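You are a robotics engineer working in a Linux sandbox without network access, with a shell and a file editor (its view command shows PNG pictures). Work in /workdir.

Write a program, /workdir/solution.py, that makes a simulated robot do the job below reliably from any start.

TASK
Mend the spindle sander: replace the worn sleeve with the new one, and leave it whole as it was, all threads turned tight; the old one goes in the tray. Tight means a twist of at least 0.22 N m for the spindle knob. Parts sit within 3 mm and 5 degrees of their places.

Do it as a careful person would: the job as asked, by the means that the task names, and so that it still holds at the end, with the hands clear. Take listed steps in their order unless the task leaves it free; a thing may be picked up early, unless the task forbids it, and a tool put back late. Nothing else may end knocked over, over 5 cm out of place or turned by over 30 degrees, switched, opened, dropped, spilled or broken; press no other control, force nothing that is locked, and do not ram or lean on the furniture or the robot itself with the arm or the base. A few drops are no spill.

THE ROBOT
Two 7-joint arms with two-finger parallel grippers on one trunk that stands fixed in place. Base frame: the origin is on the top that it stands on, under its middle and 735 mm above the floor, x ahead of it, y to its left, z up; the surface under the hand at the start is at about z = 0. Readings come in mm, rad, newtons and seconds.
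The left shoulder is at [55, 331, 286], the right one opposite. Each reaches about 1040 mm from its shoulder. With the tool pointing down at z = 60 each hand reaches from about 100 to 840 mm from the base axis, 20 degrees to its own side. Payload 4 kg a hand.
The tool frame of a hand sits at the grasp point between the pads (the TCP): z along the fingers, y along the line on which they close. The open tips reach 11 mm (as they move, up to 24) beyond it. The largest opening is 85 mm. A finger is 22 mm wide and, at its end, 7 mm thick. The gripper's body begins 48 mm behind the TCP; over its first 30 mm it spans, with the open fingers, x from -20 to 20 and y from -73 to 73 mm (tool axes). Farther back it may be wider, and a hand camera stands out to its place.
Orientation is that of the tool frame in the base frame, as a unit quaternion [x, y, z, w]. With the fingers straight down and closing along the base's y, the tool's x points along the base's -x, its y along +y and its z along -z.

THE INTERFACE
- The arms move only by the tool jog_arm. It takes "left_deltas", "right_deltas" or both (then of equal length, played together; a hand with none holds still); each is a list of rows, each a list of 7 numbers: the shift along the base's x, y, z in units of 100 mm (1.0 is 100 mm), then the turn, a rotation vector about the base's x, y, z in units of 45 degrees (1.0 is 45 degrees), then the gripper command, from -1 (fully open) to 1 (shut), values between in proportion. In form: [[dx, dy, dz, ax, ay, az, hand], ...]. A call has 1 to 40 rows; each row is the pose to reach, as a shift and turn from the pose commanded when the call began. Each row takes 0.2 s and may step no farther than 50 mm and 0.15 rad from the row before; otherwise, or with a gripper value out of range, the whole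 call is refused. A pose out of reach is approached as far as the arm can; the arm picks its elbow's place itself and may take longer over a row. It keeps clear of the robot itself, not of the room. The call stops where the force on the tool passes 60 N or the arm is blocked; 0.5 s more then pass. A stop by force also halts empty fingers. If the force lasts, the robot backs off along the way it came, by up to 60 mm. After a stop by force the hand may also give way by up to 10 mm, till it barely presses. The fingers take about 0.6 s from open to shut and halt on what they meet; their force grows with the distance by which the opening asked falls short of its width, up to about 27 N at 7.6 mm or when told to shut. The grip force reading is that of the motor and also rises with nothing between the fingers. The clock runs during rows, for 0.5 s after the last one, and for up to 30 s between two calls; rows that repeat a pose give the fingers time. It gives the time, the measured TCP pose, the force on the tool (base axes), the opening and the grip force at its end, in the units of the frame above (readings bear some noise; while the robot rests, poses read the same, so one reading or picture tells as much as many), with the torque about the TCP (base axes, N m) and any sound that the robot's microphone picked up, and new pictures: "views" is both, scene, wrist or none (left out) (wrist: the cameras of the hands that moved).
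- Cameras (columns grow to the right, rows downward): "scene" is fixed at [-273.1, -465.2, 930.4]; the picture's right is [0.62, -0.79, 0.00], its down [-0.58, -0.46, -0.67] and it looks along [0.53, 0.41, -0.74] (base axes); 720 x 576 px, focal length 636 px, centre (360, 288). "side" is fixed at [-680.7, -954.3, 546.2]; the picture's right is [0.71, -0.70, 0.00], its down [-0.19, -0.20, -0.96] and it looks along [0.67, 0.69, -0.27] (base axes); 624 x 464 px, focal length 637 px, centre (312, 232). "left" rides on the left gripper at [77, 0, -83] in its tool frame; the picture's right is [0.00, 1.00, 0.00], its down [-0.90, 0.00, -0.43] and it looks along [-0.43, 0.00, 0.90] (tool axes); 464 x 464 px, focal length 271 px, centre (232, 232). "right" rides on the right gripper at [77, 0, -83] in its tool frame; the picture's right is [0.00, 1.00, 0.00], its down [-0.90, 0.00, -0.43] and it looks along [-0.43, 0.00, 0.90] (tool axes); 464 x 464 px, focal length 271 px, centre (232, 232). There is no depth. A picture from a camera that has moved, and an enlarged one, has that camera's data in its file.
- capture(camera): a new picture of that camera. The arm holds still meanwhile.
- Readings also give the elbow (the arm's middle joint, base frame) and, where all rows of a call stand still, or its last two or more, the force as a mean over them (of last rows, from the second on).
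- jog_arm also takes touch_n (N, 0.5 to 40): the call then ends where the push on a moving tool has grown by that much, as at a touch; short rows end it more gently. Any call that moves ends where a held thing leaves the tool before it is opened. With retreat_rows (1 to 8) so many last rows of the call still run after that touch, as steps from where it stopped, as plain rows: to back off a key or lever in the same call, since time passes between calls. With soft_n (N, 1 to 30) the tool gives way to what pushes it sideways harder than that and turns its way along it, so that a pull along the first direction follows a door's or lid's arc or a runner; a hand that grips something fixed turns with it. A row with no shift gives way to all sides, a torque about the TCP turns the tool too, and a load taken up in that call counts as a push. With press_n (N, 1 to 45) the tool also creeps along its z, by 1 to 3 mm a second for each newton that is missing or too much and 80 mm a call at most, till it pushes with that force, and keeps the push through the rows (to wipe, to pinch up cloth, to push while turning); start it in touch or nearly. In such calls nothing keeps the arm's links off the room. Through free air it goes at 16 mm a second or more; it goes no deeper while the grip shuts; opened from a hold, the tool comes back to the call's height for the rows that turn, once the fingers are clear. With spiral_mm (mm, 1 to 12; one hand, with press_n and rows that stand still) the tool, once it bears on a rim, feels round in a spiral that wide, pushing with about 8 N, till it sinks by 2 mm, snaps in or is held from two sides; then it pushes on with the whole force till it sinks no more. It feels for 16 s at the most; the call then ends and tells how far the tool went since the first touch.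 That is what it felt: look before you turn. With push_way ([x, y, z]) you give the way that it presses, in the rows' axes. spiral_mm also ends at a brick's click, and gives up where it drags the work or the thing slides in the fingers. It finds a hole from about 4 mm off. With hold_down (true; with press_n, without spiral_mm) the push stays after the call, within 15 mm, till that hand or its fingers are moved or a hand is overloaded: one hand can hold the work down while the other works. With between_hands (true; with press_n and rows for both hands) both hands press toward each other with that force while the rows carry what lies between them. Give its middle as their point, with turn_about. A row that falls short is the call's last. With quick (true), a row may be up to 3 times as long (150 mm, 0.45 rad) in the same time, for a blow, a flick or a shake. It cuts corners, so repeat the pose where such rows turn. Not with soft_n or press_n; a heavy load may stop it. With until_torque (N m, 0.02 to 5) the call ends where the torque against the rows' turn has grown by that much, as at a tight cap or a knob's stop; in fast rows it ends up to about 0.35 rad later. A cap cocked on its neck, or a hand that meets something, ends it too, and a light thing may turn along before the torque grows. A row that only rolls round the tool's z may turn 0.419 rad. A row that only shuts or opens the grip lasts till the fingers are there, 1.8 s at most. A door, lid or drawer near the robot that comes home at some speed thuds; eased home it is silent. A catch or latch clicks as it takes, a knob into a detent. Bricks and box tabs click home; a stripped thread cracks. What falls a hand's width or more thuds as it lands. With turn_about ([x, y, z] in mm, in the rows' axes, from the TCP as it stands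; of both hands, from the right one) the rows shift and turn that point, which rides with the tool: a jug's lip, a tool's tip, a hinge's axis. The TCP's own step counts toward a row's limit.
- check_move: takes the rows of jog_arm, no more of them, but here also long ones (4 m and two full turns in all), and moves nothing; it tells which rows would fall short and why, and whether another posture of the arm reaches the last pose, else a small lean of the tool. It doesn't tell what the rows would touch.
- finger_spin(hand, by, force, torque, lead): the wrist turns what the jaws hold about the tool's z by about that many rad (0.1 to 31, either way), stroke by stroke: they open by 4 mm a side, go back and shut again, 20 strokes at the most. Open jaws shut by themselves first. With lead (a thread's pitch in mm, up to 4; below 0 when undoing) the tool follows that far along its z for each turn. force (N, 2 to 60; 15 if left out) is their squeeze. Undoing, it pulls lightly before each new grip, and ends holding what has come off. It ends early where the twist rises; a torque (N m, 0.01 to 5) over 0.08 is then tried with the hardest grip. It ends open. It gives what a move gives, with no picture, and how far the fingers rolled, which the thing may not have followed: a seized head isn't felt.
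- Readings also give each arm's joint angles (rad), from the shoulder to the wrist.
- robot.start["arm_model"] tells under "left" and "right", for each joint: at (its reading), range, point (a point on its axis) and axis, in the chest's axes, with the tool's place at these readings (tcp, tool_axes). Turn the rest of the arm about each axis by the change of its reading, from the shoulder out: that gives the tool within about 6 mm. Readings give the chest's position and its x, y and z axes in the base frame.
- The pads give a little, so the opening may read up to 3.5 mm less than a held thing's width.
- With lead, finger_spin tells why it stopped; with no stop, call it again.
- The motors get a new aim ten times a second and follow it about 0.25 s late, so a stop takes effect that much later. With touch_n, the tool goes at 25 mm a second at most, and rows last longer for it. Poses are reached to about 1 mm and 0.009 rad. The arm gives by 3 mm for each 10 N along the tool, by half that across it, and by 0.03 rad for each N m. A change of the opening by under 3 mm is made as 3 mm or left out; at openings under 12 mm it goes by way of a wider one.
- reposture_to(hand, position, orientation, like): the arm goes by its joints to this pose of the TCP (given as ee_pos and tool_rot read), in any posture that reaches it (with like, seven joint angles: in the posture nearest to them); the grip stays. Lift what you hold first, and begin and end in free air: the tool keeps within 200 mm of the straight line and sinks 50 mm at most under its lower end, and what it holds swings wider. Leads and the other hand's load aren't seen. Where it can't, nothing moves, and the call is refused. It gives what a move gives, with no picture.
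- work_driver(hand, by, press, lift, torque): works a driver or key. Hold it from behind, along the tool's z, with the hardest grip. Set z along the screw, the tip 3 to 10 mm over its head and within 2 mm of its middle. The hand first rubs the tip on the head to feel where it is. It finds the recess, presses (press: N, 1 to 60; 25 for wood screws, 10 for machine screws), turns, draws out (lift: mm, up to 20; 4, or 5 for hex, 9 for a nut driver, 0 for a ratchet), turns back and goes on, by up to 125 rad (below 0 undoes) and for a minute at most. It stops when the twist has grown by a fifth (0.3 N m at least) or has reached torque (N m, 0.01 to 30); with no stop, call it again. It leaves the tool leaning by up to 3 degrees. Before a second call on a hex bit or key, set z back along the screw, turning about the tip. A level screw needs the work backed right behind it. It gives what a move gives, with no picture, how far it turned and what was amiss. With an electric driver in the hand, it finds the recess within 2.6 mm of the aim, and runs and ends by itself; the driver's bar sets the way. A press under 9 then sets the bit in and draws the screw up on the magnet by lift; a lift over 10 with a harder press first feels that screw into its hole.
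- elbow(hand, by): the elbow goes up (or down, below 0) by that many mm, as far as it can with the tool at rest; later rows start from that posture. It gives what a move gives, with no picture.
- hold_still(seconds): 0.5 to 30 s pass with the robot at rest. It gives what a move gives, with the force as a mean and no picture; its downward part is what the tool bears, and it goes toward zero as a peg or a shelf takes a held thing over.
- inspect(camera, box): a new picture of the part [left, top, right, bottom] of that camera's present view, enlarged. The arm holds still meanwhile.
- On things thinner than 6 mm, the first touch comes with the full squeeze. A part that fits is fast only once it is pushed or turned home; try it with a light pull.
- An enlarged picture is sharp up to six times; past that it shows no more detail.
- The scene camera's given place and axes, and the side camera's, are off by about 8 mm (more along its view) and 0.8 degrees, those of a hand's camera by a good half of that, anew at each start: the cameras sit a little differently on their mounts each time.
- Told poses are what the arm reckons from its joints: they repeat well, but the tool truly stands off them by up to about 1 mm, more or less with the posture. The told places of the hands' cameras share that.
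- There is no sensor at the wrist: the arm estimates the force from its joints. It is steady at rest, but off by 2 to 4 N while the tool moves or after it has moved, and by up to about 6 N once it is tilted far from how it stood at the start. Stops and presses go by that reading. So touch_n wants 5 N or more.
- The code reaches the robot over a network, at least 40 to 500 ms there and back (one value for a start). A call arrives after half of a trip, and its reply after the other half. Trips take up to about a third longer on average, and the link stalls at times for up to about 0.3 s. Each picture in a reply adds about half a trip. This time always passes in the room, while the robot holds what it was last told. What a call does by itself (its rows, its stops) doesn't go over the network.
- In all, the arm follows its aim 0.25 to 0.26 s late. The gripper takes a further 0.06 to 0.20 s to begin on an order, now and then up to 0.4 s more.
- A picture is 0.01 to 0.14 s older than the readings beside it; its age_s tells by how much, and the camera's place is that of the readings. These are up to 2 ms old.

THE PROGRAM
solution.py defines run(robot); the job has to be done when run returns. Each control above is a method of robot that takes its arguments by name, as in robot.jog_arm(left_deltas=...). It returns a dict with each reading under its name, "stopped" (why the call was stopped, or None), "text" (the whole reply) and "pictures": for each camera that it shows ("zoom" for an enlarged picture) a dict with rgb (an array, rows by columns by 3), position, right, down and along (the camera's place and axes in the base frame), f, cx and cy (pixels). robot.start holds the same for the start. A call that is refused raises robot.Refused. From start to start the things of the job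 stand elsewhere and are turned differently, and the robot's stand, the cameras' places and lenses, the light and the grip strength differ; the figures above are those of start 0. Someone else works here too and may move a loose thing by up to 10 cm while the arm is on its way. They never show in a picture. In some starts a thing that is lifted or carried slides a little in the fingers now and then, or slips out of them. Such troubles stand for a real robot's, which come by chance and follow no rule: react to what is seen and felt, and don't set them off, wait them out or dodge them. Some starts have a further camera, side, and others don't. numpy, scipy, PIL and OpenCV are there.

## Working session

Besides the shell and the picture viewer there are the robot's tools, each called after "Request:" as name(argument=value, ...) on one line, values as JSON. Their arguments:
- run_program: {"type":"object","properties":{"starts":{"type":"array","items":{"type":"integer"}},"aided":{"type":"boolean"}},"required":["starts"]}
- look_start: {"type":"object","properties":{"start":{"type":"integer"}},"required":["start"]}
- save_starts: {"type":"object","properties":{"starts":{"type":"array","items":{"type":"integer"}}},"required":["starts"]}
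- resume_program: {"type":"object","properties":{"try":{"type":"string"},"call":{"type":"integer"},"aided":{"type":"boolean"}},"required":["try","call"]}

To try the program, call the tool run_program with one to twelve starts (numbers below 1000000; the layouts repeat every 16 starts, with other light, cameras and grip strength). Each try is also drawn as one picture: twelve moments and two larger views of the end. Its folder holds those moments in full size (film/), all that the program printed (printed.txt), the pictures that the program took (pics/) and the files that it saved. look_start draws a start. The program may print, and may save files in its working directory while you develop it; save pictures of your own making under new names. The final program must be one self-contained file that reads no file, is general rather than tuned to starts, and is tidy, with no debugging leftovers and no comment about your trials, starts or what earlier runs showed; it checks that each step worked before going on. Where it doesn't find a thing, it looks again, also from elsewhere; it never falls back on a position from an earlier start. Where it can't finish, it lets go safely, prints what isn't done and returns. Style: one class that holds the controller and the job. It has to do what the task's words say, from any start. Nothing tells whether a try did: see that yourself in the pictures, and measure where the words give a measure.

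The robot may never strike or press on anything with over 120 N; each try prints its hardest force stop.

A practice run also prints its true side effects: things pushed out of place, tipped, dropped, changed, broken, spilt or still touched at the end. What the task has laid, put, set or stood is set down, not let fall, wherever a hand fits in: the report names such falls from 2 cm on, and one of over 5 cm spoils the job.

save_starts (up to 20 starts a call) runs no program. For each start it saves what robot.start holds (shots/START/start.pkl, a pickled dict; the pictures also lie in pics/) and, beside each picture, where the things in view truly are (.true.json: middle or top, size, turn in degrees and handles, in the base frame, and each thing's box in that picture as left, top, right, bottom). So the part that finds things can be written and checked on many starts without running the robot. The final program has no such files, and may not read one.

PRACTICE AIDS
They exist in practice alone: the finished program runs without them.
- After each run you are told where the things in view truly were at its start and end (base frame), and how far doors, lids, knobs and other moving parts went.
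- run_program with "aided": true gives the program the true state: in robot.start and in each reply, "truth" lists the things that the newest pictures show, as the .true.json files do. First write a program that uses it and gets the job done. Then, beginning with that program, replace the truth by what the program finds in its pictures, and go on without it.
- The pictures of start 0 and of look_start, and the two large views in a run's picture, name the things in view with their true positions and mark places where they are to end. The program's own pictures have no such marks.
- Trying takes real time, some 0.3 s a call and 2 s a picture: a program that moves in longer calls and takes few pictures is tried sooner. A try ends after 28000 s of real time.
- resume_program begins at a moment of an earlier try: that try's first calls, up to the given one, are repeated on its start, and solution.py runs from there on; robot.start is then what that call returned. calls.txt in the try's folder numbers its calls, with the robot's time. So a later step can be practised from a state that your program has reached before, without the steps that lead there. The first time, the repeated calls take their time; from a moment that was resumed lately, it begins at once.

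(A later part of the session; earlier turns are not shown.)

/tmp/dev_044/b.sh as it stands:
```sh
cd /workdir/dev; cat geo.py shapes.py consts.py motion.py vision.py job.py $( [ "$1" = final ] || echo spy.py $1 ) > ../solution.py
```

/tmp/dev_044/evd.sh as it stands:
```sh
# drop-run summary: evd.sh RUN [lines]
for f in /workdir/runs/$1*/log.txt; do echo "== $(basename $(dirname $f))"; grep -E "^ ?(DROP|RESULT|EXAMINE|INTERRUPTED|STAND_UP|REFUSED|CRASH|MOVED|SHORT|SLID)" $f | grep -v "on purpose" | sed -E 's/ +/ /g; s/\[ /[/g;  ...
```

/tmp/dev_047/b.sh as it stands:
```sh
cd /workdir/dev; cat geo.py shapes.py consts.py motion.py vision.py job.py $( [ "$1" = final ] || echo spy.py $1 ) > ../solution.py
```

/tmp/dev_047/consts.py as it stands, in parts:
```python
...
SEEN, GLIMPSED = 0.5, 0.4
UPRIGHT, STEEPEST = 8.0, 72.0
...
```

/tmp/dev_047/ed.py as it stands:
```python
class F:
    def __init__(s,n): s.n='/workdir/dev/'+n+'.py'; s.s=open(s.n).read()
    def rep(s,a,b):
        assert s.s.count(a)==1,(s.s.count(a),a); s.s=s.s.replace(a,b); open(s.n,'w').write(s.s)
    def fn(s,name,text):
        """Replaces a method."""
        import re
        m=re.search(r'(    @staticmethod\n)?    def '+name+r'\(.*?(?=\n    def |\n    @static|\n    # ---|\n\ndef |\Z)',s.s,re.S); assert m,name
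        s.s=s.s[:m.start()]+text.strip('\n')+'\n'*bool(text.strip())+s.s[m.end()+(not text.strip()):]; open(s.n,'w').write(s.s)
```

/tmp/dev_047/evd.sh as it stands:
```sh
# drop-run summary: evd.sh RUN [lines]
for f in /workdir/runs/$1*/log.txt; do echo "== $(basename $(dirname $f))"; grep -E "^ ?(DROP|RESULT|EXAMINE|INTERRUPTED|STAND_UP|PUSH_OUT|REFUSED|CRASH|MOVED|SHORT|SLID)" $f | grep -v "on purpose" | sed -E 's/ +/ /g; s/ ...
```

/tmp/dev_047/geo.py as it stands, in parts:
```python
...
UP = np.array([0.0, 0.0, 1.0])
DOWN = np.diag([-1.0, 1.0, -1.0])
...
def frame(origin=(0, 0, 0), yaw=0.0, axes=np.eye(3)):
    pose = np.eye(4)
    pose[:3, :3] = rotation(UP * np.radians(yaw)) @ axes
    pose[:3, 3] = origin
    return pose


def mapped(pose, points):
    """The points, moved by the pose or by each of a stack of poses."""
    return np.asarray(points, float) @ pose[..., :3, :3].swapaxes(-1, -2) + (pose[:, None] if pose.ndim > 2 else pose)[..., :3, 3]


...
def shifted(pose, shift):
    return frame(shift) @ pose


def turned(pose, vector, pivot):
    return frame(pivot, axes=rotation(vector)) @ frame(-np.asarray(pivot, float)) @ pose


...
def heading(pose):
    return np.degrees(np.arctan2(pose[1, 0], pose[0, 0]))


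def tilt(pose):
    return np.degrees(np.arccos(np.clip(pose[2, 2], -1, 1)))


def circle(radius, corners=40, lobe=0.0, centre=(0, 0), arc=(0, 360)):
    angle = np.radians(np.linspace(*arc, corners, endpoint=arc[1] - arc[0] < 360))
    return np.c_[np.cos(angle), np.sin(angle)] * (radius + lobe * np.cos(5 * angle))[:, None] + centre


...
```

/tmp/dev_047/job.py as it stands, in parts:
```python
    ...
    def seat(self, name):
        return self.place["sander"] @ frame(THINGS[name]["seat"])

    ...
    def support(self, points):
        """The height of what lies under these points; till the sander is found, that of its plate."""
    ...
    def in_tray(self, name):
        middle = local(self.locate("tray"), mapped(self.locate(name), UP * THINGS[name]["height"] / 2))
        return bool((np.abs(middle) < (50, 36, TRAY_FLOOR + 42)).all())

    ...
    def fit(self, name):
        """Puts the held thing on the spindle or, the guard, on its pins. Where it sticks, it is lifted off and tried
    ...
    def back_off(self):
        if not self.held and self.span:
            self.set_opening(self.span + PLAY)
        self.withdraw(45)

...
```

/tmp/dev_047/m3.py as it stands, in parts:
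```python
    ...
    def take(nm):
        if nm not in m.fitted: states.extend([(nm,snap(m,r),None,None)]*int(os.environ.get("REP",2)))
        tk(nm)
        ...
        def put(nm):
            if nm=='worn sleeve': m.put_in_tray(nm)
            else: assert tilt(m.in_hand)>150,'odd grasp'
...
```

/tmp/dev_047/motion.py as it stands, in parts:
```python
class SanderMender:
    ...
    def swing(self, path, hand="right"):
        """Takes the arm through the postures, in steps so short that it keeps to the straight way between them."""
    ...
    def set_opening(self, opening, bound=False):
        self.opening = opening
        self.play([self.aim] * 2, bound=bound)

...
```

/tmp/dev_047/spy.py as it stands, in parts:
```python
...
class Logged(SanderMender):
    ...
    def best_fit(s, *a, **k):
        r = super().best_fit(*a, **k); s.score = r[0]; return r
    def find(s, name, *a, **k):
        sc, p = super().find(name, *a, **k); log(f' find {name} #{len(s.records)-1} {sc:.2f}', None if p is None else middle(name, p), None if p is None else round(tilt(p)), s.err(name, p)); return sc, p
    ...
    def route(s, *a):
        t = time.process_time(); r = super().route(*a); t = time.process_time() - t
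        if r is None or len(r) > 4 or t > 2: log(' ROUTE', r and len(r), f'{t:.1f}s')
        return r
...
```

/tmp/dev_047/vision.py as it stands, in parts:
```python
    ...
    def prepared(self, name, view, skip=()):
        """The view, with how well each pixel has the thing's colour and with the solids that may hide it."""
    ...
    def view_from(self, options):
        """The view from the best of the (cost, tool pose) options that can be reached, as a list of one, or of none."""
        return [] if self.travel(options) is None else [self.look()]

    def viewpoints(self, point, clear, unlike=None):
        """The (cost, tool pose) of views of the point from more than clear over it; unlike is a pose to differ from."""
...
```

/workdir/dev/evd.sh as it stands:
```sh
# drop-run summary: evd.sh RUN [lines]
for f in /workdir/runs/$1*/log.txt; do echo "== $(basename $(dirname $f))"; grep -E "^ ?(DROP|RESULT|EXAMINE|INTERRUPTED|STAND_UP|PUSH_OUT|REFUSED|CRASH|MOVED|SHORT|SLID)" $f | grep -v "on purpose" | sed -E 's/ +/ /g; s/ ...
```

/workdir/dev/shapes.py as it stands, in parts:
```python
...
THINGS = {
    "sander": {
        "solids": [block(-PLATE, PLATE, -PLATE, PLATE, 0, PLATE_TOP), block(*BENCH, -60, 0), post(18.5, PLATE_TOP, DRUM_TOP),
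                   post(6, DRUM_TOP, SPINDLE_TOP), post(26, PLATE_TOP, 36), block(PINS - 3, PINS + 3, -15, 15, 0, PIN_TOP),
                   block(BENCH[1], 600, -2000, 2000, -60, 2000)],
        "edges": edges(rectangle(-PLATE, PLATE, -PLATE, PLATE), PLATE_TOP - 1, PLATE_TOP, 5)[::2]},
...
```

```bash
cd /workdir/dev; export OMP_NUM_THREADS=1 OPENBLAS_NUM_THREADS=1; python3 - <<'E'
from ed import F
v=F('vision')
v.fn('examine','''
    def examine(self, name, pose):
        """Looks closely, from two sides, at what may be the thing, and notes how it lies if it is."""
        thing, views = THINGS[name], []
        for _ in range(2):
            points = mapped(pose, thing["edges"][:, 0])
            clear = points[:, 2].max() - points[:, 2].mean() + 70 + thing["size"] / 3
            views += self.view_from(self.viewpoints(points.mean(0), clear, views[0]["tool"] if views else None))
            score, pose = self.find(name, views, name == "tray", pose)
            if score < HINTED:
                return False
        if name != "tray" and len(views) == 2:
            leaning = self.find_leaning(name, views, pose)
            if leaning[0] > score + 0.06:
                score, pose = max(leaning, self.find_leaning(name, views, leaning[1]), key=lambda fit: fit[0])
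        if score < SEEN:
            return False
        if thing["period"] == 0 and tilt(pose) > 90:
            pose = pose @ frame(UP * thing["height"], axes=DOWN)
        if tilt(pose) < UPRIGHT:
            pose = frame(pose[:3, 3], heading(pose))
            if "seat" in thing and np.linalg.norm((pose - self.seat(name))[:2, 3]) < 5:
                pose[:2, 3] = self.seat(name)[:2, 3]
                self.fitted.add(name)
        self.place[name] = pose
        return True

    def find_leaning(self, name, views, pose):
        """Looks for the thing near the pose, but tipped any way, as when it leans on something. Returns (score, pose)."""
        points, seeds = THINGS[name]["edges"][:, 0], [pose]
        for tip in np.vstack([circle(angle, 12) for angle in (0.25, 0.5, 0.8, 1.1)]):
            tipped = turned(pose, (*tip, 0), mapped(pose, points.mean(0)))
            outline = mapped(tipped, points)
            seeds.append(shifted(tipped, UP * (self.support(outline) - outline[:, 2]).max()))
        return self.best_fit(name, [self.prepared(name, view) for view in views], seeds, 15, (6, 6, 5, 9, 9, 9))
''')
v.rep('''        for view in views() if name not in self.place else ():
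            score, pose = self.find(name, [view], upright=name == "tray")
            if score > GLIMPSED and sum(np.linalg.norm((pose - other)[:3, 3]) < 25 for other in misleading) < 2:
''','''        for count, view in enumerate(views() if name not in self.place else ()):
            score, pose = self.find(name, [view], upright=name == "tray")
            promising = score > max(GLIMPSED - count / 100, HINTED)
            if promising and sum(np.linalg.norm((pose - other)[:3, 3]) < 25 for other in misleading) < 2:
''')
c=F('consts'); c.rep("SEEN, GLIMPSED = 0.5, 0.4","SEEN, GLIMPSED, HINTED = 0.5, 0.4, 0.23")
m=F('motion')
m.rep('''            path = self.route(postures[best])
            if path is not None:
                self.swing(path)
                if opening and opening > self.opening:
                    self.set_opening(opening)
                return goals[best]
        return None
''','''            path = self.route(postures[best])
            try:
                self.swing(path or [])
            except self.robot.Refused:
                self.visited += [goals[best]] * 2
                continue
            if path:
                if opening and opening > self.opening:
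                    self.set_opening(opening)
                return goals[best]
        return None
''')
j=F('job')
j.fn('move','''
    def move(self, name, put):
        """Takes the thing and puts it somewhere, beginning anew when that goes amiss."""
        self.visited = []
        for _ in range(7):
            try:
                self.take(name)
                return put(name)
            except (InterruptedError, self.robot.Refused) as error:
                trouble = error
            with contextlib.suppress(InterruptedError):
                self.back_off()
        if name != "worn sleeve" or self.held or not self.in_tray(name):
            raise RuntimeError(trouble)
''')
E
sh b.sh; cat mock.py; cat m3.py
```

```text
"""Kinematic stand-in for the robot, to try the planner offline."""
import sys,pickle,json,time,os,numpy as np
sys.path.insert(0,'/workdir'); os.makedirs('/tmp/mock',exist_ok=True); os.chdir('/tmp/mock')
import solution as S
from solution import *
def truth_pose(n,t):
    c=np.array(t['centre'],float); p=frame((c[0],c[1],t['foot_top_z'][0]),t['yaw']+90*(n!='knob'))
    return p@frame((PINS-32,0,0)) if n=='guard' else p
class Mock:
    Refused=ValueError
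    def __init__(s,n):
        s.start=pickle.load(open(f'/workdir/shots/{n}/start.pkl','rb')); s.T={}
        for k in [n]+list(range(n%16,40,16)):
          for cam in pickle.load(open(f'/workdir/shots/{k}/start.pkl','rb'))['pictures']:
            for t in json.load(open(f'/workdir/shots/{k}/pics/000_{cam}.true.json'))['things']:
                if t['name'] in NAMES: s.T.setdefault(NAMES[t['name']],t)
        s.r=dict(s.start); s.k=SanderMender(s); s.cmd={h:s.k.tool(h) for h in('left','right')}; s.t=0; s.turn=0; s.qs=[]
    def finger_spin(s,**k):
        s.r=dict(s.r); s.r['stopped']='the torque asked for'; return s.r
    def update(s,h,p,q,stop=None,text=''):
        r=s.r=dict(s.r); s.cmd[h]=p; P=s.k.kinematics([q],h)[1][0]
        r.update({h+'_ee_pos':np.round(p[:3,3],1).tolist(),h+'_tool_rot':Rotation.from_matrix(p[:3,:3]).as_quat(),h+'_joint angles':q,h+'_elbow':P[3],'stopped':stop,'text':text,'time':round(s.t,1)})
        if h=='right': s.qs.append(P[3])
        return r
    def reposture_to(s,hand,position,orientation,like):
        p=frame(position,axes=Rotation.from_quat(orientation).as_matrix()); q=np.array(like); s.t+=0.7+np.abs(q-s.r[hand+'_joint angles']).max()/0.33
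        if s.m.held: s.top=max(getattr(s,'top',0),(p@s.m.in_hand)[2,3])
        return s.update(hand,p,q)
    def jog_arm(s,**kw):
        h='left' if 'left_deltas' in kw else 'right'; rows=np.array(kw[h+'_deltas']); assert len(rows)<=40
        a=s.cmd[h]; path=[frame(a[:3,3]+r[:3]*100,axes=rotation(r[3:6]*np.pi/4)@a[:3,:3]) for r in rows]; stop=None; m=s.m
        for p,q in zip([a]+path,path):
            v=turn_between(p,q); roll=np.linalg.norm(np.cross(v,q[:3,2]))<0.005
            assert np.linalg.norm((q-p)[:3,3])<50 and np.linalg.norm(v)<(0.419 if roll else 0.15),(v,rows)
        if 'touch_n' in kw and m.held:
            f=sys._getframe()
            while f and (f.f_code.co_name!='lower_onto' or 'goal' not in f.f_locals): f=f.f_back
            z=f.f_locals['goal'][2,3] if f else 60
            for i,p in enumerate(path):
                if p[2,3]<=z: path=path[:i]+[shifted(p,UP*(z-p[2,3]))]; stop='touch'; break
        if 'until_torque' in kw and m.place['knob'][2,3]<135: path=path[:len(path)//2]; stop='torque'
        q=np.array([s.r[h+'_joint angles']],float); p=a; text=''; lo,hi=np.transpose(s.start['arm_model'][h]['range'])
        for g in path:
            q2,slack=s.k.solve(g[None],q,h,np.ones(7))
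            if slack[0]==-1 or (q2<lo).any() or (q2>hi).any() or np.abs(q2-q).max()>1: text='out of reach'; s.short=getattr(s,'short',0)+1; break
            q,p=q2,g
        s.t+=0.2*len(path)+0.8; r=s.update(h,p,q[0],stop,text)
        f=sys._getframe(); names=[]
        while f: names.append(f.f_code.co_name); f=f.f_back
        pos=p[:3,3].copy()
        if 'on_thread' in names and rows[0,2]>0 and (m.place['knob'][2,3]<142.5 or m.held): pos[2]-=5
        r[h+'_ee_pos']=np.round(pos,1).tolist()
        w=(1-rows[-1,6])*42.5
        r[h+"_width"]=round(w if not m.span else m.span if w<1 or abs(w-(m.span or 0)+4)<0.01 else w,1)
        return r
class Dry(Logged):
    def look(s): return dict(tool=s.tool())
    def confirm(s,n,*a): s.real[n]=s.place[n]; return 0
    def gauge(s): pass
    def forget(s,n):
        f=sys._getframe(1)
        if f.f_code.co_name=='push_out':
            d=(s.aim-f.f_locals['start'])[:3,3]*(1,1,0); d*=max(1-7/np.linalg.norm(d),0); s.real[n]=shifted(s.real[n],d); S.log('PUSHED',n,d); s.pushes=getattr(s,'pushes',0)+1
            if os.environ.get('V'): print('  pushed',(d@s.place['sander'][:3,:3]).round(),'lean',round(180-tilt(s.aim)))
        super().forget(n)
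    def locate(s,n):
        if n not in s.place: s.place[n]=s.real[n]
        return s.place[n]
    def survey(s):
        T=s.robot.r.T; s.real={}; s.unseen=[block(-1000,1000,-1000,1000,0,265),block(s.tool('left')[0,3]+58,1000,-1000,1000,0,2000)]; s.park_left(); s.nudge(frame(FIRST_LOOKS[0],0,DOWN))
        s.g0=round(s.arm_gaps(s.kinematics([s.angles()])[1],s.obstacles()[7:])[0])
        k=T.get('knob') or T.get('washer') or T['worn sleeve']
        s.place_sander(frame((*k['centre'][:2],0),k['yaw']+90)); s.place['leaflet']=truth_pose('leaflet',T['leaflet'])
        s.unseen=[block(-1000,1000,-1000,1000,0,265)]+placed(s.place['sander']@frame((-45,0,0)),THINGS['sander']['solids'][-1:]); s.park_left(); s.nv=len(list(s.lookouts(RING))); s.unseen=[]
        for n in('tray','new sleeve'): s.place[n]=truth_pose(n,T[n])
def make(n):
    r=Mock(n); m=r.m=Dry(Spy(r)); S.log('=== start',n); return r,m
if __name__=='__main__':
    for n in map(int,sys.argv[1:]):
        t0=time.time(); r,m=make(n); parks={}; lg=m.let_go
        def let_go(t,lg=lg):
            if m.held not in m.fitted: parks[m.held[:2]]=np.r_[local(m.place['sander'],t[:3,3])[:2],heading(t)].round().astype(int).tolist()[:2+(m.held=='guard')]
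            return lg(t)
        m.let_go=let_go
        try: m.run(); res='ok'
        except Exception as e: res=repr(e)[:80]; S.log(traceback.format_exc())
        el=local(m.place['sander'],np.array(r.qs)) if 'sander' in m.place else np.zeros((1,3))
        print(n,res,getattr(m,'nv',0),round(r.t),'s cpu',round(time.time()-t0),'elb u',el[:,0].min().round(),el[:,0].max().round(),'g0',m.g0,'short',getattr(r,'short',0),'top',round(getattr(r,'top',0)),'L',np.round(r.r['left_elbow']).astype(int),str(parks).replace("'",""),flush=True)
"""fallen (f) or moved (m) things: m3.py mode seed nLayouts [names]"""
from mock import *
import copy,collections
mode=sys.argv[1]; rng=np.random.default_rng(int(sys.argv[2])); names=sys.argv[4:] or ['guard','knob','collar','washer','new sleeve','worn sleeve']
S._log=open(f'/tmp/mock/log_{mode}{sys.argv[2]}.txt','w')
stats=collections.defaultdict(list)
def snap(m,r): return copy.deepcopy((m.place,m.fitted,m.aim,m.opening,m.span,m.reading,r.r,r.cmd,m.real))
def back(m,r,s): m.place,m.fitted,m.aim,m.opening,m.span,m.reading,r.r,r.cmd,m.real=copy.deepcopy(s); m.held=None
for n in rng.choice(16,int(sys.argv[3]),replace=False):
    r,m=make(n); states=[]; co=m.carry_over; tk=m.take
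    def carry(o,h):
        st=snap(m,r); p0=m.tool()@m.in_hand; t=co(o,h); states.append((m.held,st,p0[:3,3],t[:3,3])); return t
    def take(nm):
        if nm not in m.fitted: states.extend([(nm,snap(m,r),None,None)]*int(os.environ.get("REP",2)))
        tk(nm)
    if mode=='f': m.carry_over=carry
    else: m.take=take
    m.run(); m.carry_over=co; m.take=tk
    if mode=="m": print("   ",n,{s[0][:2]:local(s[1][0]["sander"],s[1][0][s[0]][:3,3])[:2].round().astype(int).tolist() for s in states if s[0] in s[1][0]},flush=True)
    for name,st,a,b in states:
        if name not in names or (mode=='f' and name=='washer'): continue
        back(m,r,st); old=m.place.pop(name,None)
        rests=[p for p in m.rests(name) if tilt(p)>10 and (name!='guard' or tilt(p)<170)]
        for _ in range(500):
            if mode=='f':
                pt=a+(b-a)*rng.random()+rng.normal(0,45,3); pt[2]=0; pt[2]=m.support(pt[None])[0]; P=frame(pt,rng.uniform(0,360))@rests[rng.integers(len(rests))]
            else: P=shifted(old,rotation(UP*rng.uniform(0,7))[0]*rng.uniform(45,100)); pt=P[:3,3]
            pts=mapped(P,THINGS[name]['edges'][:,0])
            if gaps((pts+UP*9)[None],m.obstacles())[0]>(8 if mode=='m' else 1) and (m.support(pts[pts[:,2]<pt[2]+15])==pt[2]).mean()>0.95 and local(m.place['sander'],pt)[0]>-200: break
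        m.real[name]=P; m.opening=60; m.withdraw(max(200-m.aim[2,3],1)); cnt=[0]; su=Logged.stand_up
        def stand(nm): cnt[0]+=1; su(m,nm)
        m.stand_up=stand; t0=time.time(); T0=r.t; S.log('#### case',n,name,local(m.place['sander'],pt),tilt(P)); case=(n,name,snap(m,r))
        def put(nm):
            if nm=='worn sleeve': m.put_in_tray(nm)
            else: assert tilt(m.in_hand)>150,'odd grasp'
        try: m.move(name,put); res='ok'
        except (RuntimeError,AssertionError) as e: res=str(e)[:40]
        del m.stand_up
        stats[name].append((res=='ok',cnt[0],time.time()-t0))
        if res!='ok' or cnt[0]>3:
            key=f'{mode}{sys.argv[2]}_{sum(map(len,stats.values()))}'; pickle.dump(case,open(f'/tmp/mock/{key}.pkl','wb'))
            print(key,n,name,'tilt',round(tilt(P)),'at',local(m.place['sander'],pt).round(),'dir',round(np.degrees(np.arctan2(P[1,2],P[0,2]))),res,cnt,round(time.time()-t0),flush=True)
for k,a in stats.items(): a=np.array(a); print(k,int(a[:,0].sum()),'of',len(a),'rounds',np.bincount(a[a[:,0]>0,1].astype(int)),'cpu',a[:,2].mean().round())
```

```bash
cd /workdir/dev; export OMP_NUM_THREADS=1 OPENBLAS_NUM_THREADS=1; (python3 mock.py 0 1 2 3 4 5 6 7 > /tmp/a.txt 2>&1 & python3 mock.py 8 9 10 11 12 13 14 15 > /tmp/b.txt 2>&1; wait); cat /tmp/a.txt /tmp/b.txt | cut -c1-200; sh b.sh drop.py
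```

```text
0 ok 6 556 s cpu 33 elb u -213.0 49.0 g0 25 short 0 top 169 L [ 65 347 706] {gu: [165, 60, -7], kn: [-60, 60], co: [45, -75], wa: [-165, 75], wo: [54, 235]}
1 ok 6 581 s cpu 23 elb u -213.0 33.0 g0 25 short 0 top 163 L [ 65 347 706] {gu: [-165, 90, -7], kn: [-60, 60], co: [60, 75], wa: [-90, 165], wo: [54, 235]}
2 ok 6 575 s cpu 22 elb u -201.0 59.0 g0 25 short 0 top 170 L [ 65 347 706] {gu: [165, 60, -7], kn: [-60, -60], co: [-30, 75], wa: [-150, 30], wo: [54, 235]}
3 ok 6 575 s cpu 30 elb u -201.0 59.0 g0 25 short 0 top 173 L [ 65 347 706] {gu: [165, 60, -7], kn: [-60, -60], co: [-30, 75], wa: [-150, 30], wo: [54, 235]}
4 ok 6 564 s cpu 25 elb u -213.0 49.0 g0 25 short 0 top 169 L [ 65 347 706] {gu: [165, 60, -7], kn: [-60, 60], co: [45, -75], wa: [-165, 75], wo: [54, 235]}
5 ok 6 558 s cpu 23 elb u -216.0 46.0 g0 25 short 0 top 169 L [ 65 347 706] {gu: [165, 60, -6], kn: [-60, 60], co: [45, -75], wa: [-165, 75], wo: [58, 235]}
6 ok 6 570 s cpu 24 elb u -201.0 59.0 g0 25 short 0 top 166 L [ 65 347 706] {gu: [165, 60, -7], kn: [-60, -60], co: [-30, 75], wa: [-150, 30], wo: [54, 235]}
7 ok 6 551 s cpu 22 elb u -231.0 60.0 g0 25 short 0 top 171 L [ 65 347 706] {gu: [-30, -165, -6], kn: [-60, 60], co: [45, 75], wa: [-165, 30], wo: [58, 235]}
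8 ok 6 558 s cpu 30 elb u -216.0 46.0 g0 25 short 0 top 169 L [ 65 347 706] {gu: [165, 60, -6], kn: [-60, 60], co: [45, -75], wa: [-165, 75], wo: [58, 235]}
9 ok 6 575 s cpu 32 elb u -201.0 59.0 g0 25 short 0 top 249 L [ 65 347 706] {gu: [165, 60, -7], kn: [-60, -60], co: [-30, 75], wa: [-150, 45], wo: [54, 235]}
10 ok 6 562 s cpu 28 elb u -228.0 54.0 g0 25 short 0 top 171 L [ 65 347 706] {gu: [165, 60, -7], kn: [-60, 60], co: [30, -75], wa: [-165, 15], wo: [54, 235]}
11 ok 6 575 s cpu 31 elb u -201.0 59.0 g0 25 short 0 top 170 L [ 65 347 706] {gu: [165, 60, -7], kn: [-60, -60], co: [-30, 75], wa: [-150, 30], wo: [54, 235]}
12 ok 6 574 s cpu 24 elb u -201.0 59.0 g0 25 short 0 top 171 L [ 65 347 706] {gu: [165, 60, -7], kn: [-60, -60], co: [-30, 75], wa: [-150, 30], wo: [54, 235]}
13 ok 6 559 s cpu 27 elb u -214.0 49.0 g0 25 short 0 top 169 L [ 65 347 707] {gu: [165, 60, -7], kn: [-60, 60], co: [45, -75], wa: [-165, 75], wo: [54, 235]}
14 ok 6 576 s cpu 23 elb u -213.0 49.0 g0 25 short 0 top 188 L [ 65 347 706] {gu: [165, 60, -7], kn: [-60, 60], co: [45, -75], wa: [-165, 75], wo: [54, 235]}
15 ok 6 579 s cpu 26 elb u -202.0 59.0 g0 25 short 0 top 262 L [ 64 347 706] {gu: [165, 60, -7], kn: [-60, -60], co: [-30, 75], wa: [-150, 30], wo: [54, 235]}
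```

Request:
run_program(starts=[66,67,68,69,70,71], aided=true)

```text
start 66: the program ran to its end; ended at 1161 s after 548 calls; force stops 0; side effects: none; picture: runs/048_start66/film.png
truly, at the start (base frame, mm): new sleeve middle [95.0, -88.0, 37.0], turned -84.0 degrees; drum washer middle [186.0, 132.0, 116.0], turned -97.0 degrees; brass collar middle [186.0, 132.0, 127.0], turned -97.0 degrees; spindle guard middle [218.0, 129.0, 101.0], turned -97.0 degrees; spindle knob middle [186.0, 132.0, 147.0], turned -97.0 degrees; worn sleeve middle [186.0, 132.0, 73.0], turned -97.0 degrees; worn tray top [268.0, 359.0, 6.0], turned -97.0 degrees; tray middle [268.0, 359.0, 18.0], turned -97.0 degrees
truly, at the end (base frame, mm): new sleeve middle [187.0, 132.0, 73.0], turned -133.0 degrees; drum washer middle [187.0, 132.0, 116.0], turned 83.0 degrees; brass collar middle [187.0, 133.0, 127.0], turned 118.0 degrees; spindle guard middle [219.0, 129.0, 101.0], turned -96.0 degrees; spindle knob middle [186.0, 132.0, 147.0], turned -92.0 degrees; worn sleeve middle [267.0, 360.0, 43.0], turned -96.0 degrees; worn tray top [268.0, 359.0, 6.0], turned -97.0 degrees; tray middle [268.0, 359.0, 18.0], turned -97.0 degrees; leaflet middle [279.0, -215.0, 133.0], turned -95.0 degrees

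start 67: the program ran to its end; ended at 1159 s after 623 calls; force stops 0; side effects: spindle worn sleeve was dropped, not set down; picture: runs/048_start67/film.png
truly, at the start (base frame, mm): new sleeve middle [103.0, -82.0, 37.0], turned -6.0 degrees; drum washer middle [186.0, 132.0, 116.0], turned -96.0 degrees; brass collar middle [186.0, 132.0, 127.0], turned -96.0 degrees; spindle guard middle [218.0, 129.0, 101.0], turned -96.0 degrees; spindle knob middle [186.0, 132.0, 147.0], turned -96.0 degrees; worn sleeve middle [186.0, 132.0, 73.0], turned -96.0 degrees; worn tray top [268.0, 360.0, 6.0], turned -96.0 degrees; leaflet middle [293.0, -222.0, 133.0], turned -96.0 degrees; tray middle [268.0, 360.0, 18.0], turned -96.0 degrees
truly, at the end (base frame, mm): new sleeve middle [187.0, 133.0, 73.0], turned -43.0 degrees; drum washer middle [187.0, 132.0, 116.0], turned 155.0 degrees; brass collar middle [187.0, 133.0, 127.0], turned -97.0 degrees; spindle guard middle [326.0, 177.0, 69.0], turned -96.0 degrees; spindle knob middle [118.0, 80.0, 45.0], turned -2.0 degrees; worn sleeve middle [270.0, 359.0, 43.0], turned -69.0 degrees; worn tray top [268.0, 360.0, 6.0], turned -96.0 degrees; leaflet middle [293.0, -222.0, 133.0], turned -96.0 degrees; tray middle [268.0, 360.0, 18.0], turned -96.0 degrees
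Stopped, because the knob didn't take the thread. Not done: put the knob on; put the guard on.

start 68: the program ran to its end; ended at 852 s after 430 calls; force stops 0; side effects: none; picture: runs/048_start68/film.png
truly, at the start (base frame, mm): new sleeve middle [51.0, -113.0, 37.0], turned -177.0 degrees; drum washer middle [186.0, 32.0, 116.0], turned -97.0 degrees; brass collar middle [186.0, 32.0, 127.0], turned -97.0 degrees; spindle guard middle [218.0, 29.0, 101.0], turned -97.0 degrees; spindle knob middle [186.0, 32.0, 147.0], turned -97.0 degrees; worn sleeve middle [186.0, 32.0, 73.0], turned -97.0 degrees; worn tray top [268.0, 259.0, 6.0], turned -97.0 degrees; leaflet middle [278.0, -326.0, 133.0], turned -95.0 degrees; tray middle [268.0, 259.0, 18.0], turned -97.0 degrees
truly, at the end (base frame, mm): new sleeve middle [187.0, 32.0, 73.0], turned -7.0 degrees; drum washer middle [186.0, 33.0, 116.0], turned -113.0 degrees; brass collar middle [186.0, 32.0, 127.0], turned -4.0 degrees; spindle guard middle [325.0, 78.0, 69.0], turned -97.0 degrees; spindle knob middle [136.0, 99.0, 45.0], turned 122.0 degrees; worn sleeve middle [268.0, 260.0, 43.0], turned -143.0 degrees; worn tray top [268.0, 259.0, 6.0], turned -97.0 degrees; tray middle [268.0, 259.0, 18.0], turned -97.0 degrees
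Stopped, because the knob didn't come to rest. Not done: put the knob on; put the guard on.

start 69: the program ran to its end; ended at 1322 s after 615 calls; force stops 0; side effects: spindle knob on the floor; picture: runs/048_start69/film.png
truly, at the start (base frame, mm): new sleeve middle [125.0, -157.0, 37.0], turned 104.0 degrees; drum washer middle [186.0, 32.0, 116.0], turned -97.0 degrees; brass collar middle [186.0, 32.0, 127.0], turned -97.0 degrees; spindle guard middle [218.0, 29.0, 101.0], turned -97.0 degrees; spindle knob middle [186.0, 32.0, 147.0], turned -97.0 degrees; worn sleeve middle [186.0, 32.0, 73.0], turned -97.0 degrees; worn tray top [268.0, 259.0, 6.0], turned -97.0 degrees; leaflet middle [290.0, -313.0, 133.0], turned -96.0 degrees
truly, at the end (base frame, mm): new sleeve middle [186.0, 32.0, 73.0], turned 95.0 degrees; drum washer middle [186.0, 32.0, 116.0], turned -58.0 degrees; brass collar middle [187.0, 32.0, 127.0], turned -148.0 degrees; spindle guard middle [317.0, 2.0, 69.0], turned -96.0 degrees; spindle knob middle [-106.0, 245.0, -716.0], turned 68.0 degrees; worn sleeve middle [269.0, 258.0, 27.0], turned 113.0 degrees; worn tray top [268.0, 260.0, 6.0], turned -97.0 degrees; leaflet middle [290.0, -313.0, 133.0], turned -96.0 degrees; tray middle [268.0, 260.0, 18.0], turned -97.0 degrees
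Stopped, because the hand has no way to the knob. Not done: put the knob on; put the guard on.

start 70: the program ran to its end; ended at 605 s after 281 calls; force stops 0; side effects: none; picture: runs/048_start70/film.png
truly, at the start (base frame, mm): new sleeve middle [123.0, -45.0, 37.0], turned -18.0 degrees; drum washer middle [186.0, 132.0, 116.0], turned -96.0 degrees; brass collar middle [186.0, 132.0, 127.0], turned -96.0 degrees; spindle guard middle [218.0, 129.0, 101.0], turned -96.0 degrees; spindle knob middle [186.0, 132.0, 147.0], turned -96.0 degrees; worn sleeve middle [186.0, 132.0, 73.0], turned -96.0 degrees; worn tray top [268.0, 360.0, 6.0], turned -96.0 degrees; leaflet middle [283.0, -210.0, 133.0], turned -95.0 degrees; tray middle [268.0, 360.0, 18.0], turned -96.0 degrees
truly, at the end (base frame, mm): rubber drum middle [186.0, 132.0, 74.0], turned -96.0 degrees; new sleeve middle [416.0, 64.0, 21.0], turned -6.0 degrees; drum washer middle [19.0, 121.0, 4.0], turned -135.0 degrees; brass collar middle [165.0, 211.0, 39.0], turned -15.0 degrees; spindle guard middle [325.0, 177.0, 69.0], turned -97.0 degrees; spindle knob middle [119.0, 80.0, 45.0], turned 56.0 degrees; worn sleeve middle [268.0, 360.0, 43.0], turned -96.0 degrees; worn tray top [268.0, 360.0, 6.0], turned -97.0 degrees
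Stopped, because the new sleeve is nowhere to be seen. Not done: put the new sleeve on; put the washer on; put the collar on; put the knob on; put the guard on.

start 71: the program ran to its end; ended at 534 s after 236 calls; force stops 0; side effects: none; picture: runs/048_start71/film.png
truly, at the start (base frame, mm): new sleeve middle [355.0, 122.0, 37.0], turned -28.0 degrees; drum washer middle [186.0, 82.0, 116.0], turned -96.0 degrees; brass collar middle [186.0, 82.0, 127.0], turned -96.0 degrees; spindle guard middle [218.0, 79.0, 101.0], turned -96.0 degrees; spindle knob middle [186.0, 82.0, 147.0], turned -96.0 degrees; worn sleeve middle [186.0, 82.0, 73.0], turned -96.0 degrees; worn tray top [268.0, 310.0, 6.0], turned -96.0 degrees; leaflet middle [286.0, -262.0, 133.0], turned -96.0 degrees; tray middle [268.0, 310.0, 18.0], turned -96.0 degrees
truly, at the end (base frame, mm): rubber drum middle [186.0, 82.0, 74.0], turned -96.0 degrees; new sleeve middle [355.0, 122.0, 37.0], turned -28.0 degrees; drum washer middle [345.0, 19.0, 4.0], turned -52.0 degrees; brass collar middle [239.0, 152.0, 39.0], turned -61.0 degrees; spindle guard middle [18.0, -54.0, 25.0], turned 51.0 degrees; spindle knob middle [131.0, 150.0, 45.0], turned -97.0 degrees; worn sleeve middle [259.0, 288.0, 43.0], turned -96.0 degrees; worn tray top [268.0, 310.0, 6.0], turned -96.0 degrees
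Stopped, because the hand has no way to the guard. Not done: put the worn sleeve in the tray; put the new sleeve on; put the washer on; put the collar on; put the knob on; put the guard on.
```

```bash
cd /workdir; sh dev/evd.sh 048 90
```

```text
== 048_start66
OK 33|DROP knob [-42 -41 156]|EX 0.78 [78 -191 16] 55 e=[0 1 0] tilt 55/54|UP|REFUSED reposture_to it found no way there; nothing moved|UP|OK 331|!the collar left the fingers|EX 0.82 [187 132 127] 0 True err=[1 0 0] tilt 0/0|DROP collar [-19 13 160]|EX 0.96 [154 162 39] 0 e=[1 -0 0] tilt 0/180|OK 98|!the washer left the fingers|EX 0.89 [19 127 4] 0 e=[0 0 0] tilt 0/0|OK 60|OK 39|DROP new sleeve [-28 -128 168]|EX 0.67 [145 13 43] 31 e=[0 0 1] tilt 31/31|UP|OK 116|DROP washer [-61 1 158]|EX 0.83 [131 137 36] 0 e=[0 0 0] tilt 0/0|UP|OK 106|DROP collar [-64 40 159]|EX 0.94 [156 160 39] 0 e=[0 0 0] tilt 0/180|UP|SLID #127 [-3 -0 2] [-0 -10 0] err=[-1 -1 -2] tilt 11/180|OK 94|OK 204|OK 31|
== 048_start67
REFUSED reposture_to it found no way there; nothing moved|OK 32|DROP knob [-42 -41 157]|EX 0.78 [139 95 45] 0 e=[-0 -0 0] tilt 0/0|OK 203|OK 30|SLID #35 [0 0 3] [-0 0 0] err=[0 0 0] tilt 0/0|DROP washer [-130 28 156]|EX 0.89 [55 175 4] 0 e=[-0 -0 0] tilt 0/0|OK 62|DROP worn sleeve [40 226 158]|EX 0.61 [262 341 43] 0 e=[0 -0 0] tilt 0/0|OK 74|DROP new sleeve [-45 -217 119]|EX 0.72 [115 -78 37] 0 e=[-0 -0 0] tilt 0/0|OK 71|DROP washer [-45 -1 158]|EX 0.88 [45 139 4] 0 e=[-0 -0 0] tilt 0/180|!the washer left the fingers|EX 0.87 [39 137 4] 0 e=[0 -0 0] tilt 0/180|OK 79|OK 25|DROP knob [-29 -26 160]|EX 0.77 [129 95 33] 0 e=[-1 -0 -11] tilt 0/180|SHORT -7.9|SHORT -8.2|SHORT -7.8|SHORT -7.6|SHORT -7.7|SHORT -8.2|!the knob didn't take the thread|SLID #121 [-1 -0 1] [-0 -4 -1] err=[-0 0 -13] tilt 4/180|SHORT -8.0|SLID #123 [1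 0 -1] [-0 4 0] err=[0 1 -11] tilt 4/176|SHORT -8.3|SHORT -8.1|SHORT -7.3|SLID #128 [-0 -0 -0] [0 -3 -0] err=[-0 -0 -11] tilt 3/180|SHORT -8.1|SHORT -8.5|!the knob didn't take the thread|SHORT -8.4|SHORT -7.4|SHORT -7.8|SHORT -8.0|SHORT -8.3|SHORT -8.0|!the knob didn't take the thread|SHORT -8.5|SHORT -8.0|SHORT -7.7|SHORT -8.4|SLID #153 [-0 -0 0] [-0 3 -0] err=[-1 0 -11] tilt 4/177|SHORT -7.8|SLID #155 [-0 0 -0] [0 -3 0] err=[-0 -0 -11] tilt 4/180|SHORT -8.2|!the knob didn't take the thread|SHORT -8.2|SHORT -8.5|SHORT -7.5|SHORT -7.7|SLID #165 [0 0 -0] [-0 4 0] err=[0 0 -12] tilt 4/177|2  SHORT -8.0|!the knob didn't take the thread|SHORT -7.8|SHORT -7.5|SLID #173 [-0 -0 -0] [0 -4 -0] err=[-0 0 -11] tilt 4/180|SHORT -7.0|SLID #175 [0 0 0] [-0 3 0] err=[-0 1 -11] tilt 3/176|SHORT -8.0|SHORT -7.6|SHORT -8.0|!the knob didn't take the thread|RESULT knob FAILED the knob didn't take the thread|UP|SHORT -7.6|!the knob didn't come to rest|
== 048_start68
OK 32|DROP knob [-59 62 92]|EX 0.70 [133 102 45] 0 e=[0 0 0] tilt 0/0|OK 217|OK 33|OK 28|DROP worn sleeve [48 209 76]|EX 0.67 [257 233 43] 0 e=[0 -0 0] tilt 0/0|OK 71|DROP new sleeve [-77 -84 164]|EX 0.80 [37 -182 21] 90 e=[0 -1 0] tilt 90/90|UP|OK 138|DROP washer [-95 55 159]|EX 0.85 [38 105 4] 0 e=[0 -0 0] tilt 0/180|OK 53|DROP collar [-75 76 142]|EX 0.83 [133 116 39] 0 e=[0 0 0] tilt 0/0|OK 49|DROP knob [-60 -42 88]|EX 0.75 [125 78 32] 0 e=[-1 1 -12] tilt 0/180|UP|SLID #109 [0 -0 -1] [0 -3 2] err=[0 -0 -11] tilt 3/180|SHORT -8.6|2 !the knob didn't come to rest|UP|SLID #111 [0 -0 -0] [0 4 -0] err=[0 1 -11] tilt 4/176|SHORT -8.3|2 !the knob didn't come to rest|UP|SLID #113 [-0 -0 -0] [-0 -3 0] err=[1 0 -11] tilt 4/179|SHORT -8.2|2 !the knob didn't come to rest|UP|SHORT -7.9|2 !the knob didn't come to rest|UP|SHORT -8.4|2 !the knob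 didn't come to rest|UP|SLID #118 [0 0 -0] [-0 3 -0] err=[-1 0 -10] tilt 3/176|SHORT -7.3|2 !the knob didn't come to rest|RESULT knob FAILED the knob didn't come to rest|UP|SHORT -8.5|!the knob didn't come to rest|
== 048_start69
OK 34|DROP knob [-60 62 118]|EX 0.73 [41 188 13] 52 e=[-0 -0 -2] tilt 52/54|UP|SLID #24 [-0 -0 1] [0 3 -1] err=[-2 -3 -2] tilt 20/18|MOVED #25 0.66 off=5 err=[0 0 0] tilt 0/0|OK 277|OK 31|DROP washer [-42 29 159]|EX 0.80 [126 22 36] 0 e=[-0 0 0] tilt 0/180|OK 64|DROP worn sleeve [13 86 144]|EX 0.79 [174 190 21] 90 False |MOVED #64 0.46 off=inf |EX 0.64 [301 221 27] 90 False |OK 73|MOVED #68 0.15 off=inf |EX 0.51 [59 -177 37] 0 False |OK 64|DROP washer [-9 14 159]|EX 0.78 [174 85 36] 0 e=[0 0 0] tilt 0/180|OK 66|DROP collar [46 -73 148]|EX 0.82 [219 -45 39] 0 e=[0 0 0] tilt 0/0|OK 52|MOVED #104 0.75 off=4 err=[-0 0 0] tilt 0/0|DROP knob [-55 63 88]|EX False 0.36|EX 0.58 [288 257 25] 90 e=[394 12 741] tilt 90/90|PUSH knob|DROP guard [165 -10 25]|EX 0.66 [318 9 68] 0 e=[0 0 -0] tilt 0/0|OK 86|!the hand has no way to the knob|PUSH knob|DROP guard [166 -1 25]|EX 0.70 [324 28 68] 0 e=[0 0 -0] tilt 0/0|OK 82|!the hand has no way to the knob|PUSH knob|DROP guard [166 22 25]|EX 0.65 [322 39 68] 0 e=[-0 0 -0] tilt 0/0|OK 87|!the hand has no way to the knob|PUSH knob|DROP guard [165 1 25]|EX 0.74 [325 32 68] 0 e=[0 0 -0] tilt 0/0|OK 81|!the hand has no way to the knob|PUSH knob|DROP guard [166 19 25]|EX 0.65 [320 27 68] 0 e=[-0 0 -0] tilt 0/0|OK 84|!the hand has no way to the knob|PUSH knob|DROP guard [165 22 25]|EX 0.74 [320 43 68] 0 e=[0 -0 -0] tilt 0/0|OK 86|!the hand has no way to the knob|RESULT knob FAILED the hand has no way to the knob|
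== 048_start70
OK 35|OK 176|DROP collar [-75 45 69]|EX 0.87 [117 185 39] 0 e=[0 -0 0] tilt 0/0|OK 77|!the washer left the fingers|EX 0.71 [186 132 116] 0 True err=[0 0 0] tilt 0/0|!the washer left the fingers|EX 0.89 [34 177 4] 0 e=[0 0 0] tilt 0/0|OK 89|SLID #56 [0 -0 0] [-0 1 -0] err=[-0 -0 0] tilt 2/2|OK 39|DROP new sleeve [-7 -28 162]|2  EX False 0.00|!the new sleeve is nowhere to be seen|RESULT new sleeve FAILED the new sleeve is nowhere to be seen|
== 048_start71
OK 39|DROP knob [-59 62 109]|EX 0.74 [134 152 45] 0 e=[0 0 0] tilt 0/0|SLID #24 [1 -0 -6] [-0 4 0] err=[1 -0 1] tilt 4/0|OK 209|OK 29|OK 27|DROP worn sleeve [49 210 76]|EX 0.52 [227 317 29] 87 e=[-31 29 -13] tilt 87/0|PUSH worn sleeve|SLID #48 [-7 0 23] [-0 -6 0] err=[5 -0 -0] tilt 7/0|DROP guard [-37 -123 60]|EX 0.75 [-8 -55 25] 90 e=[-0 0 0] tilt 90/90|PUSH guard|!the hand has no way to the guard|EX 0.72 [18 -53 25] 90 e=[0 0 0] tilt 90/90|PUSH guard|!the hand has no way to the guard|PUSH guard|!the hand has no way to the guard|PUSH guard|!the hand has no way to the guard|PUSH guard|!the hand has no way to the guard|PUSH guard|!the hand has no way to the guard|RESULT guard FAILED the hand has no way to the guard|!the hand has no way to the guard|RESULT worn sleeve FAILED the hand has no way to the guard|
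```

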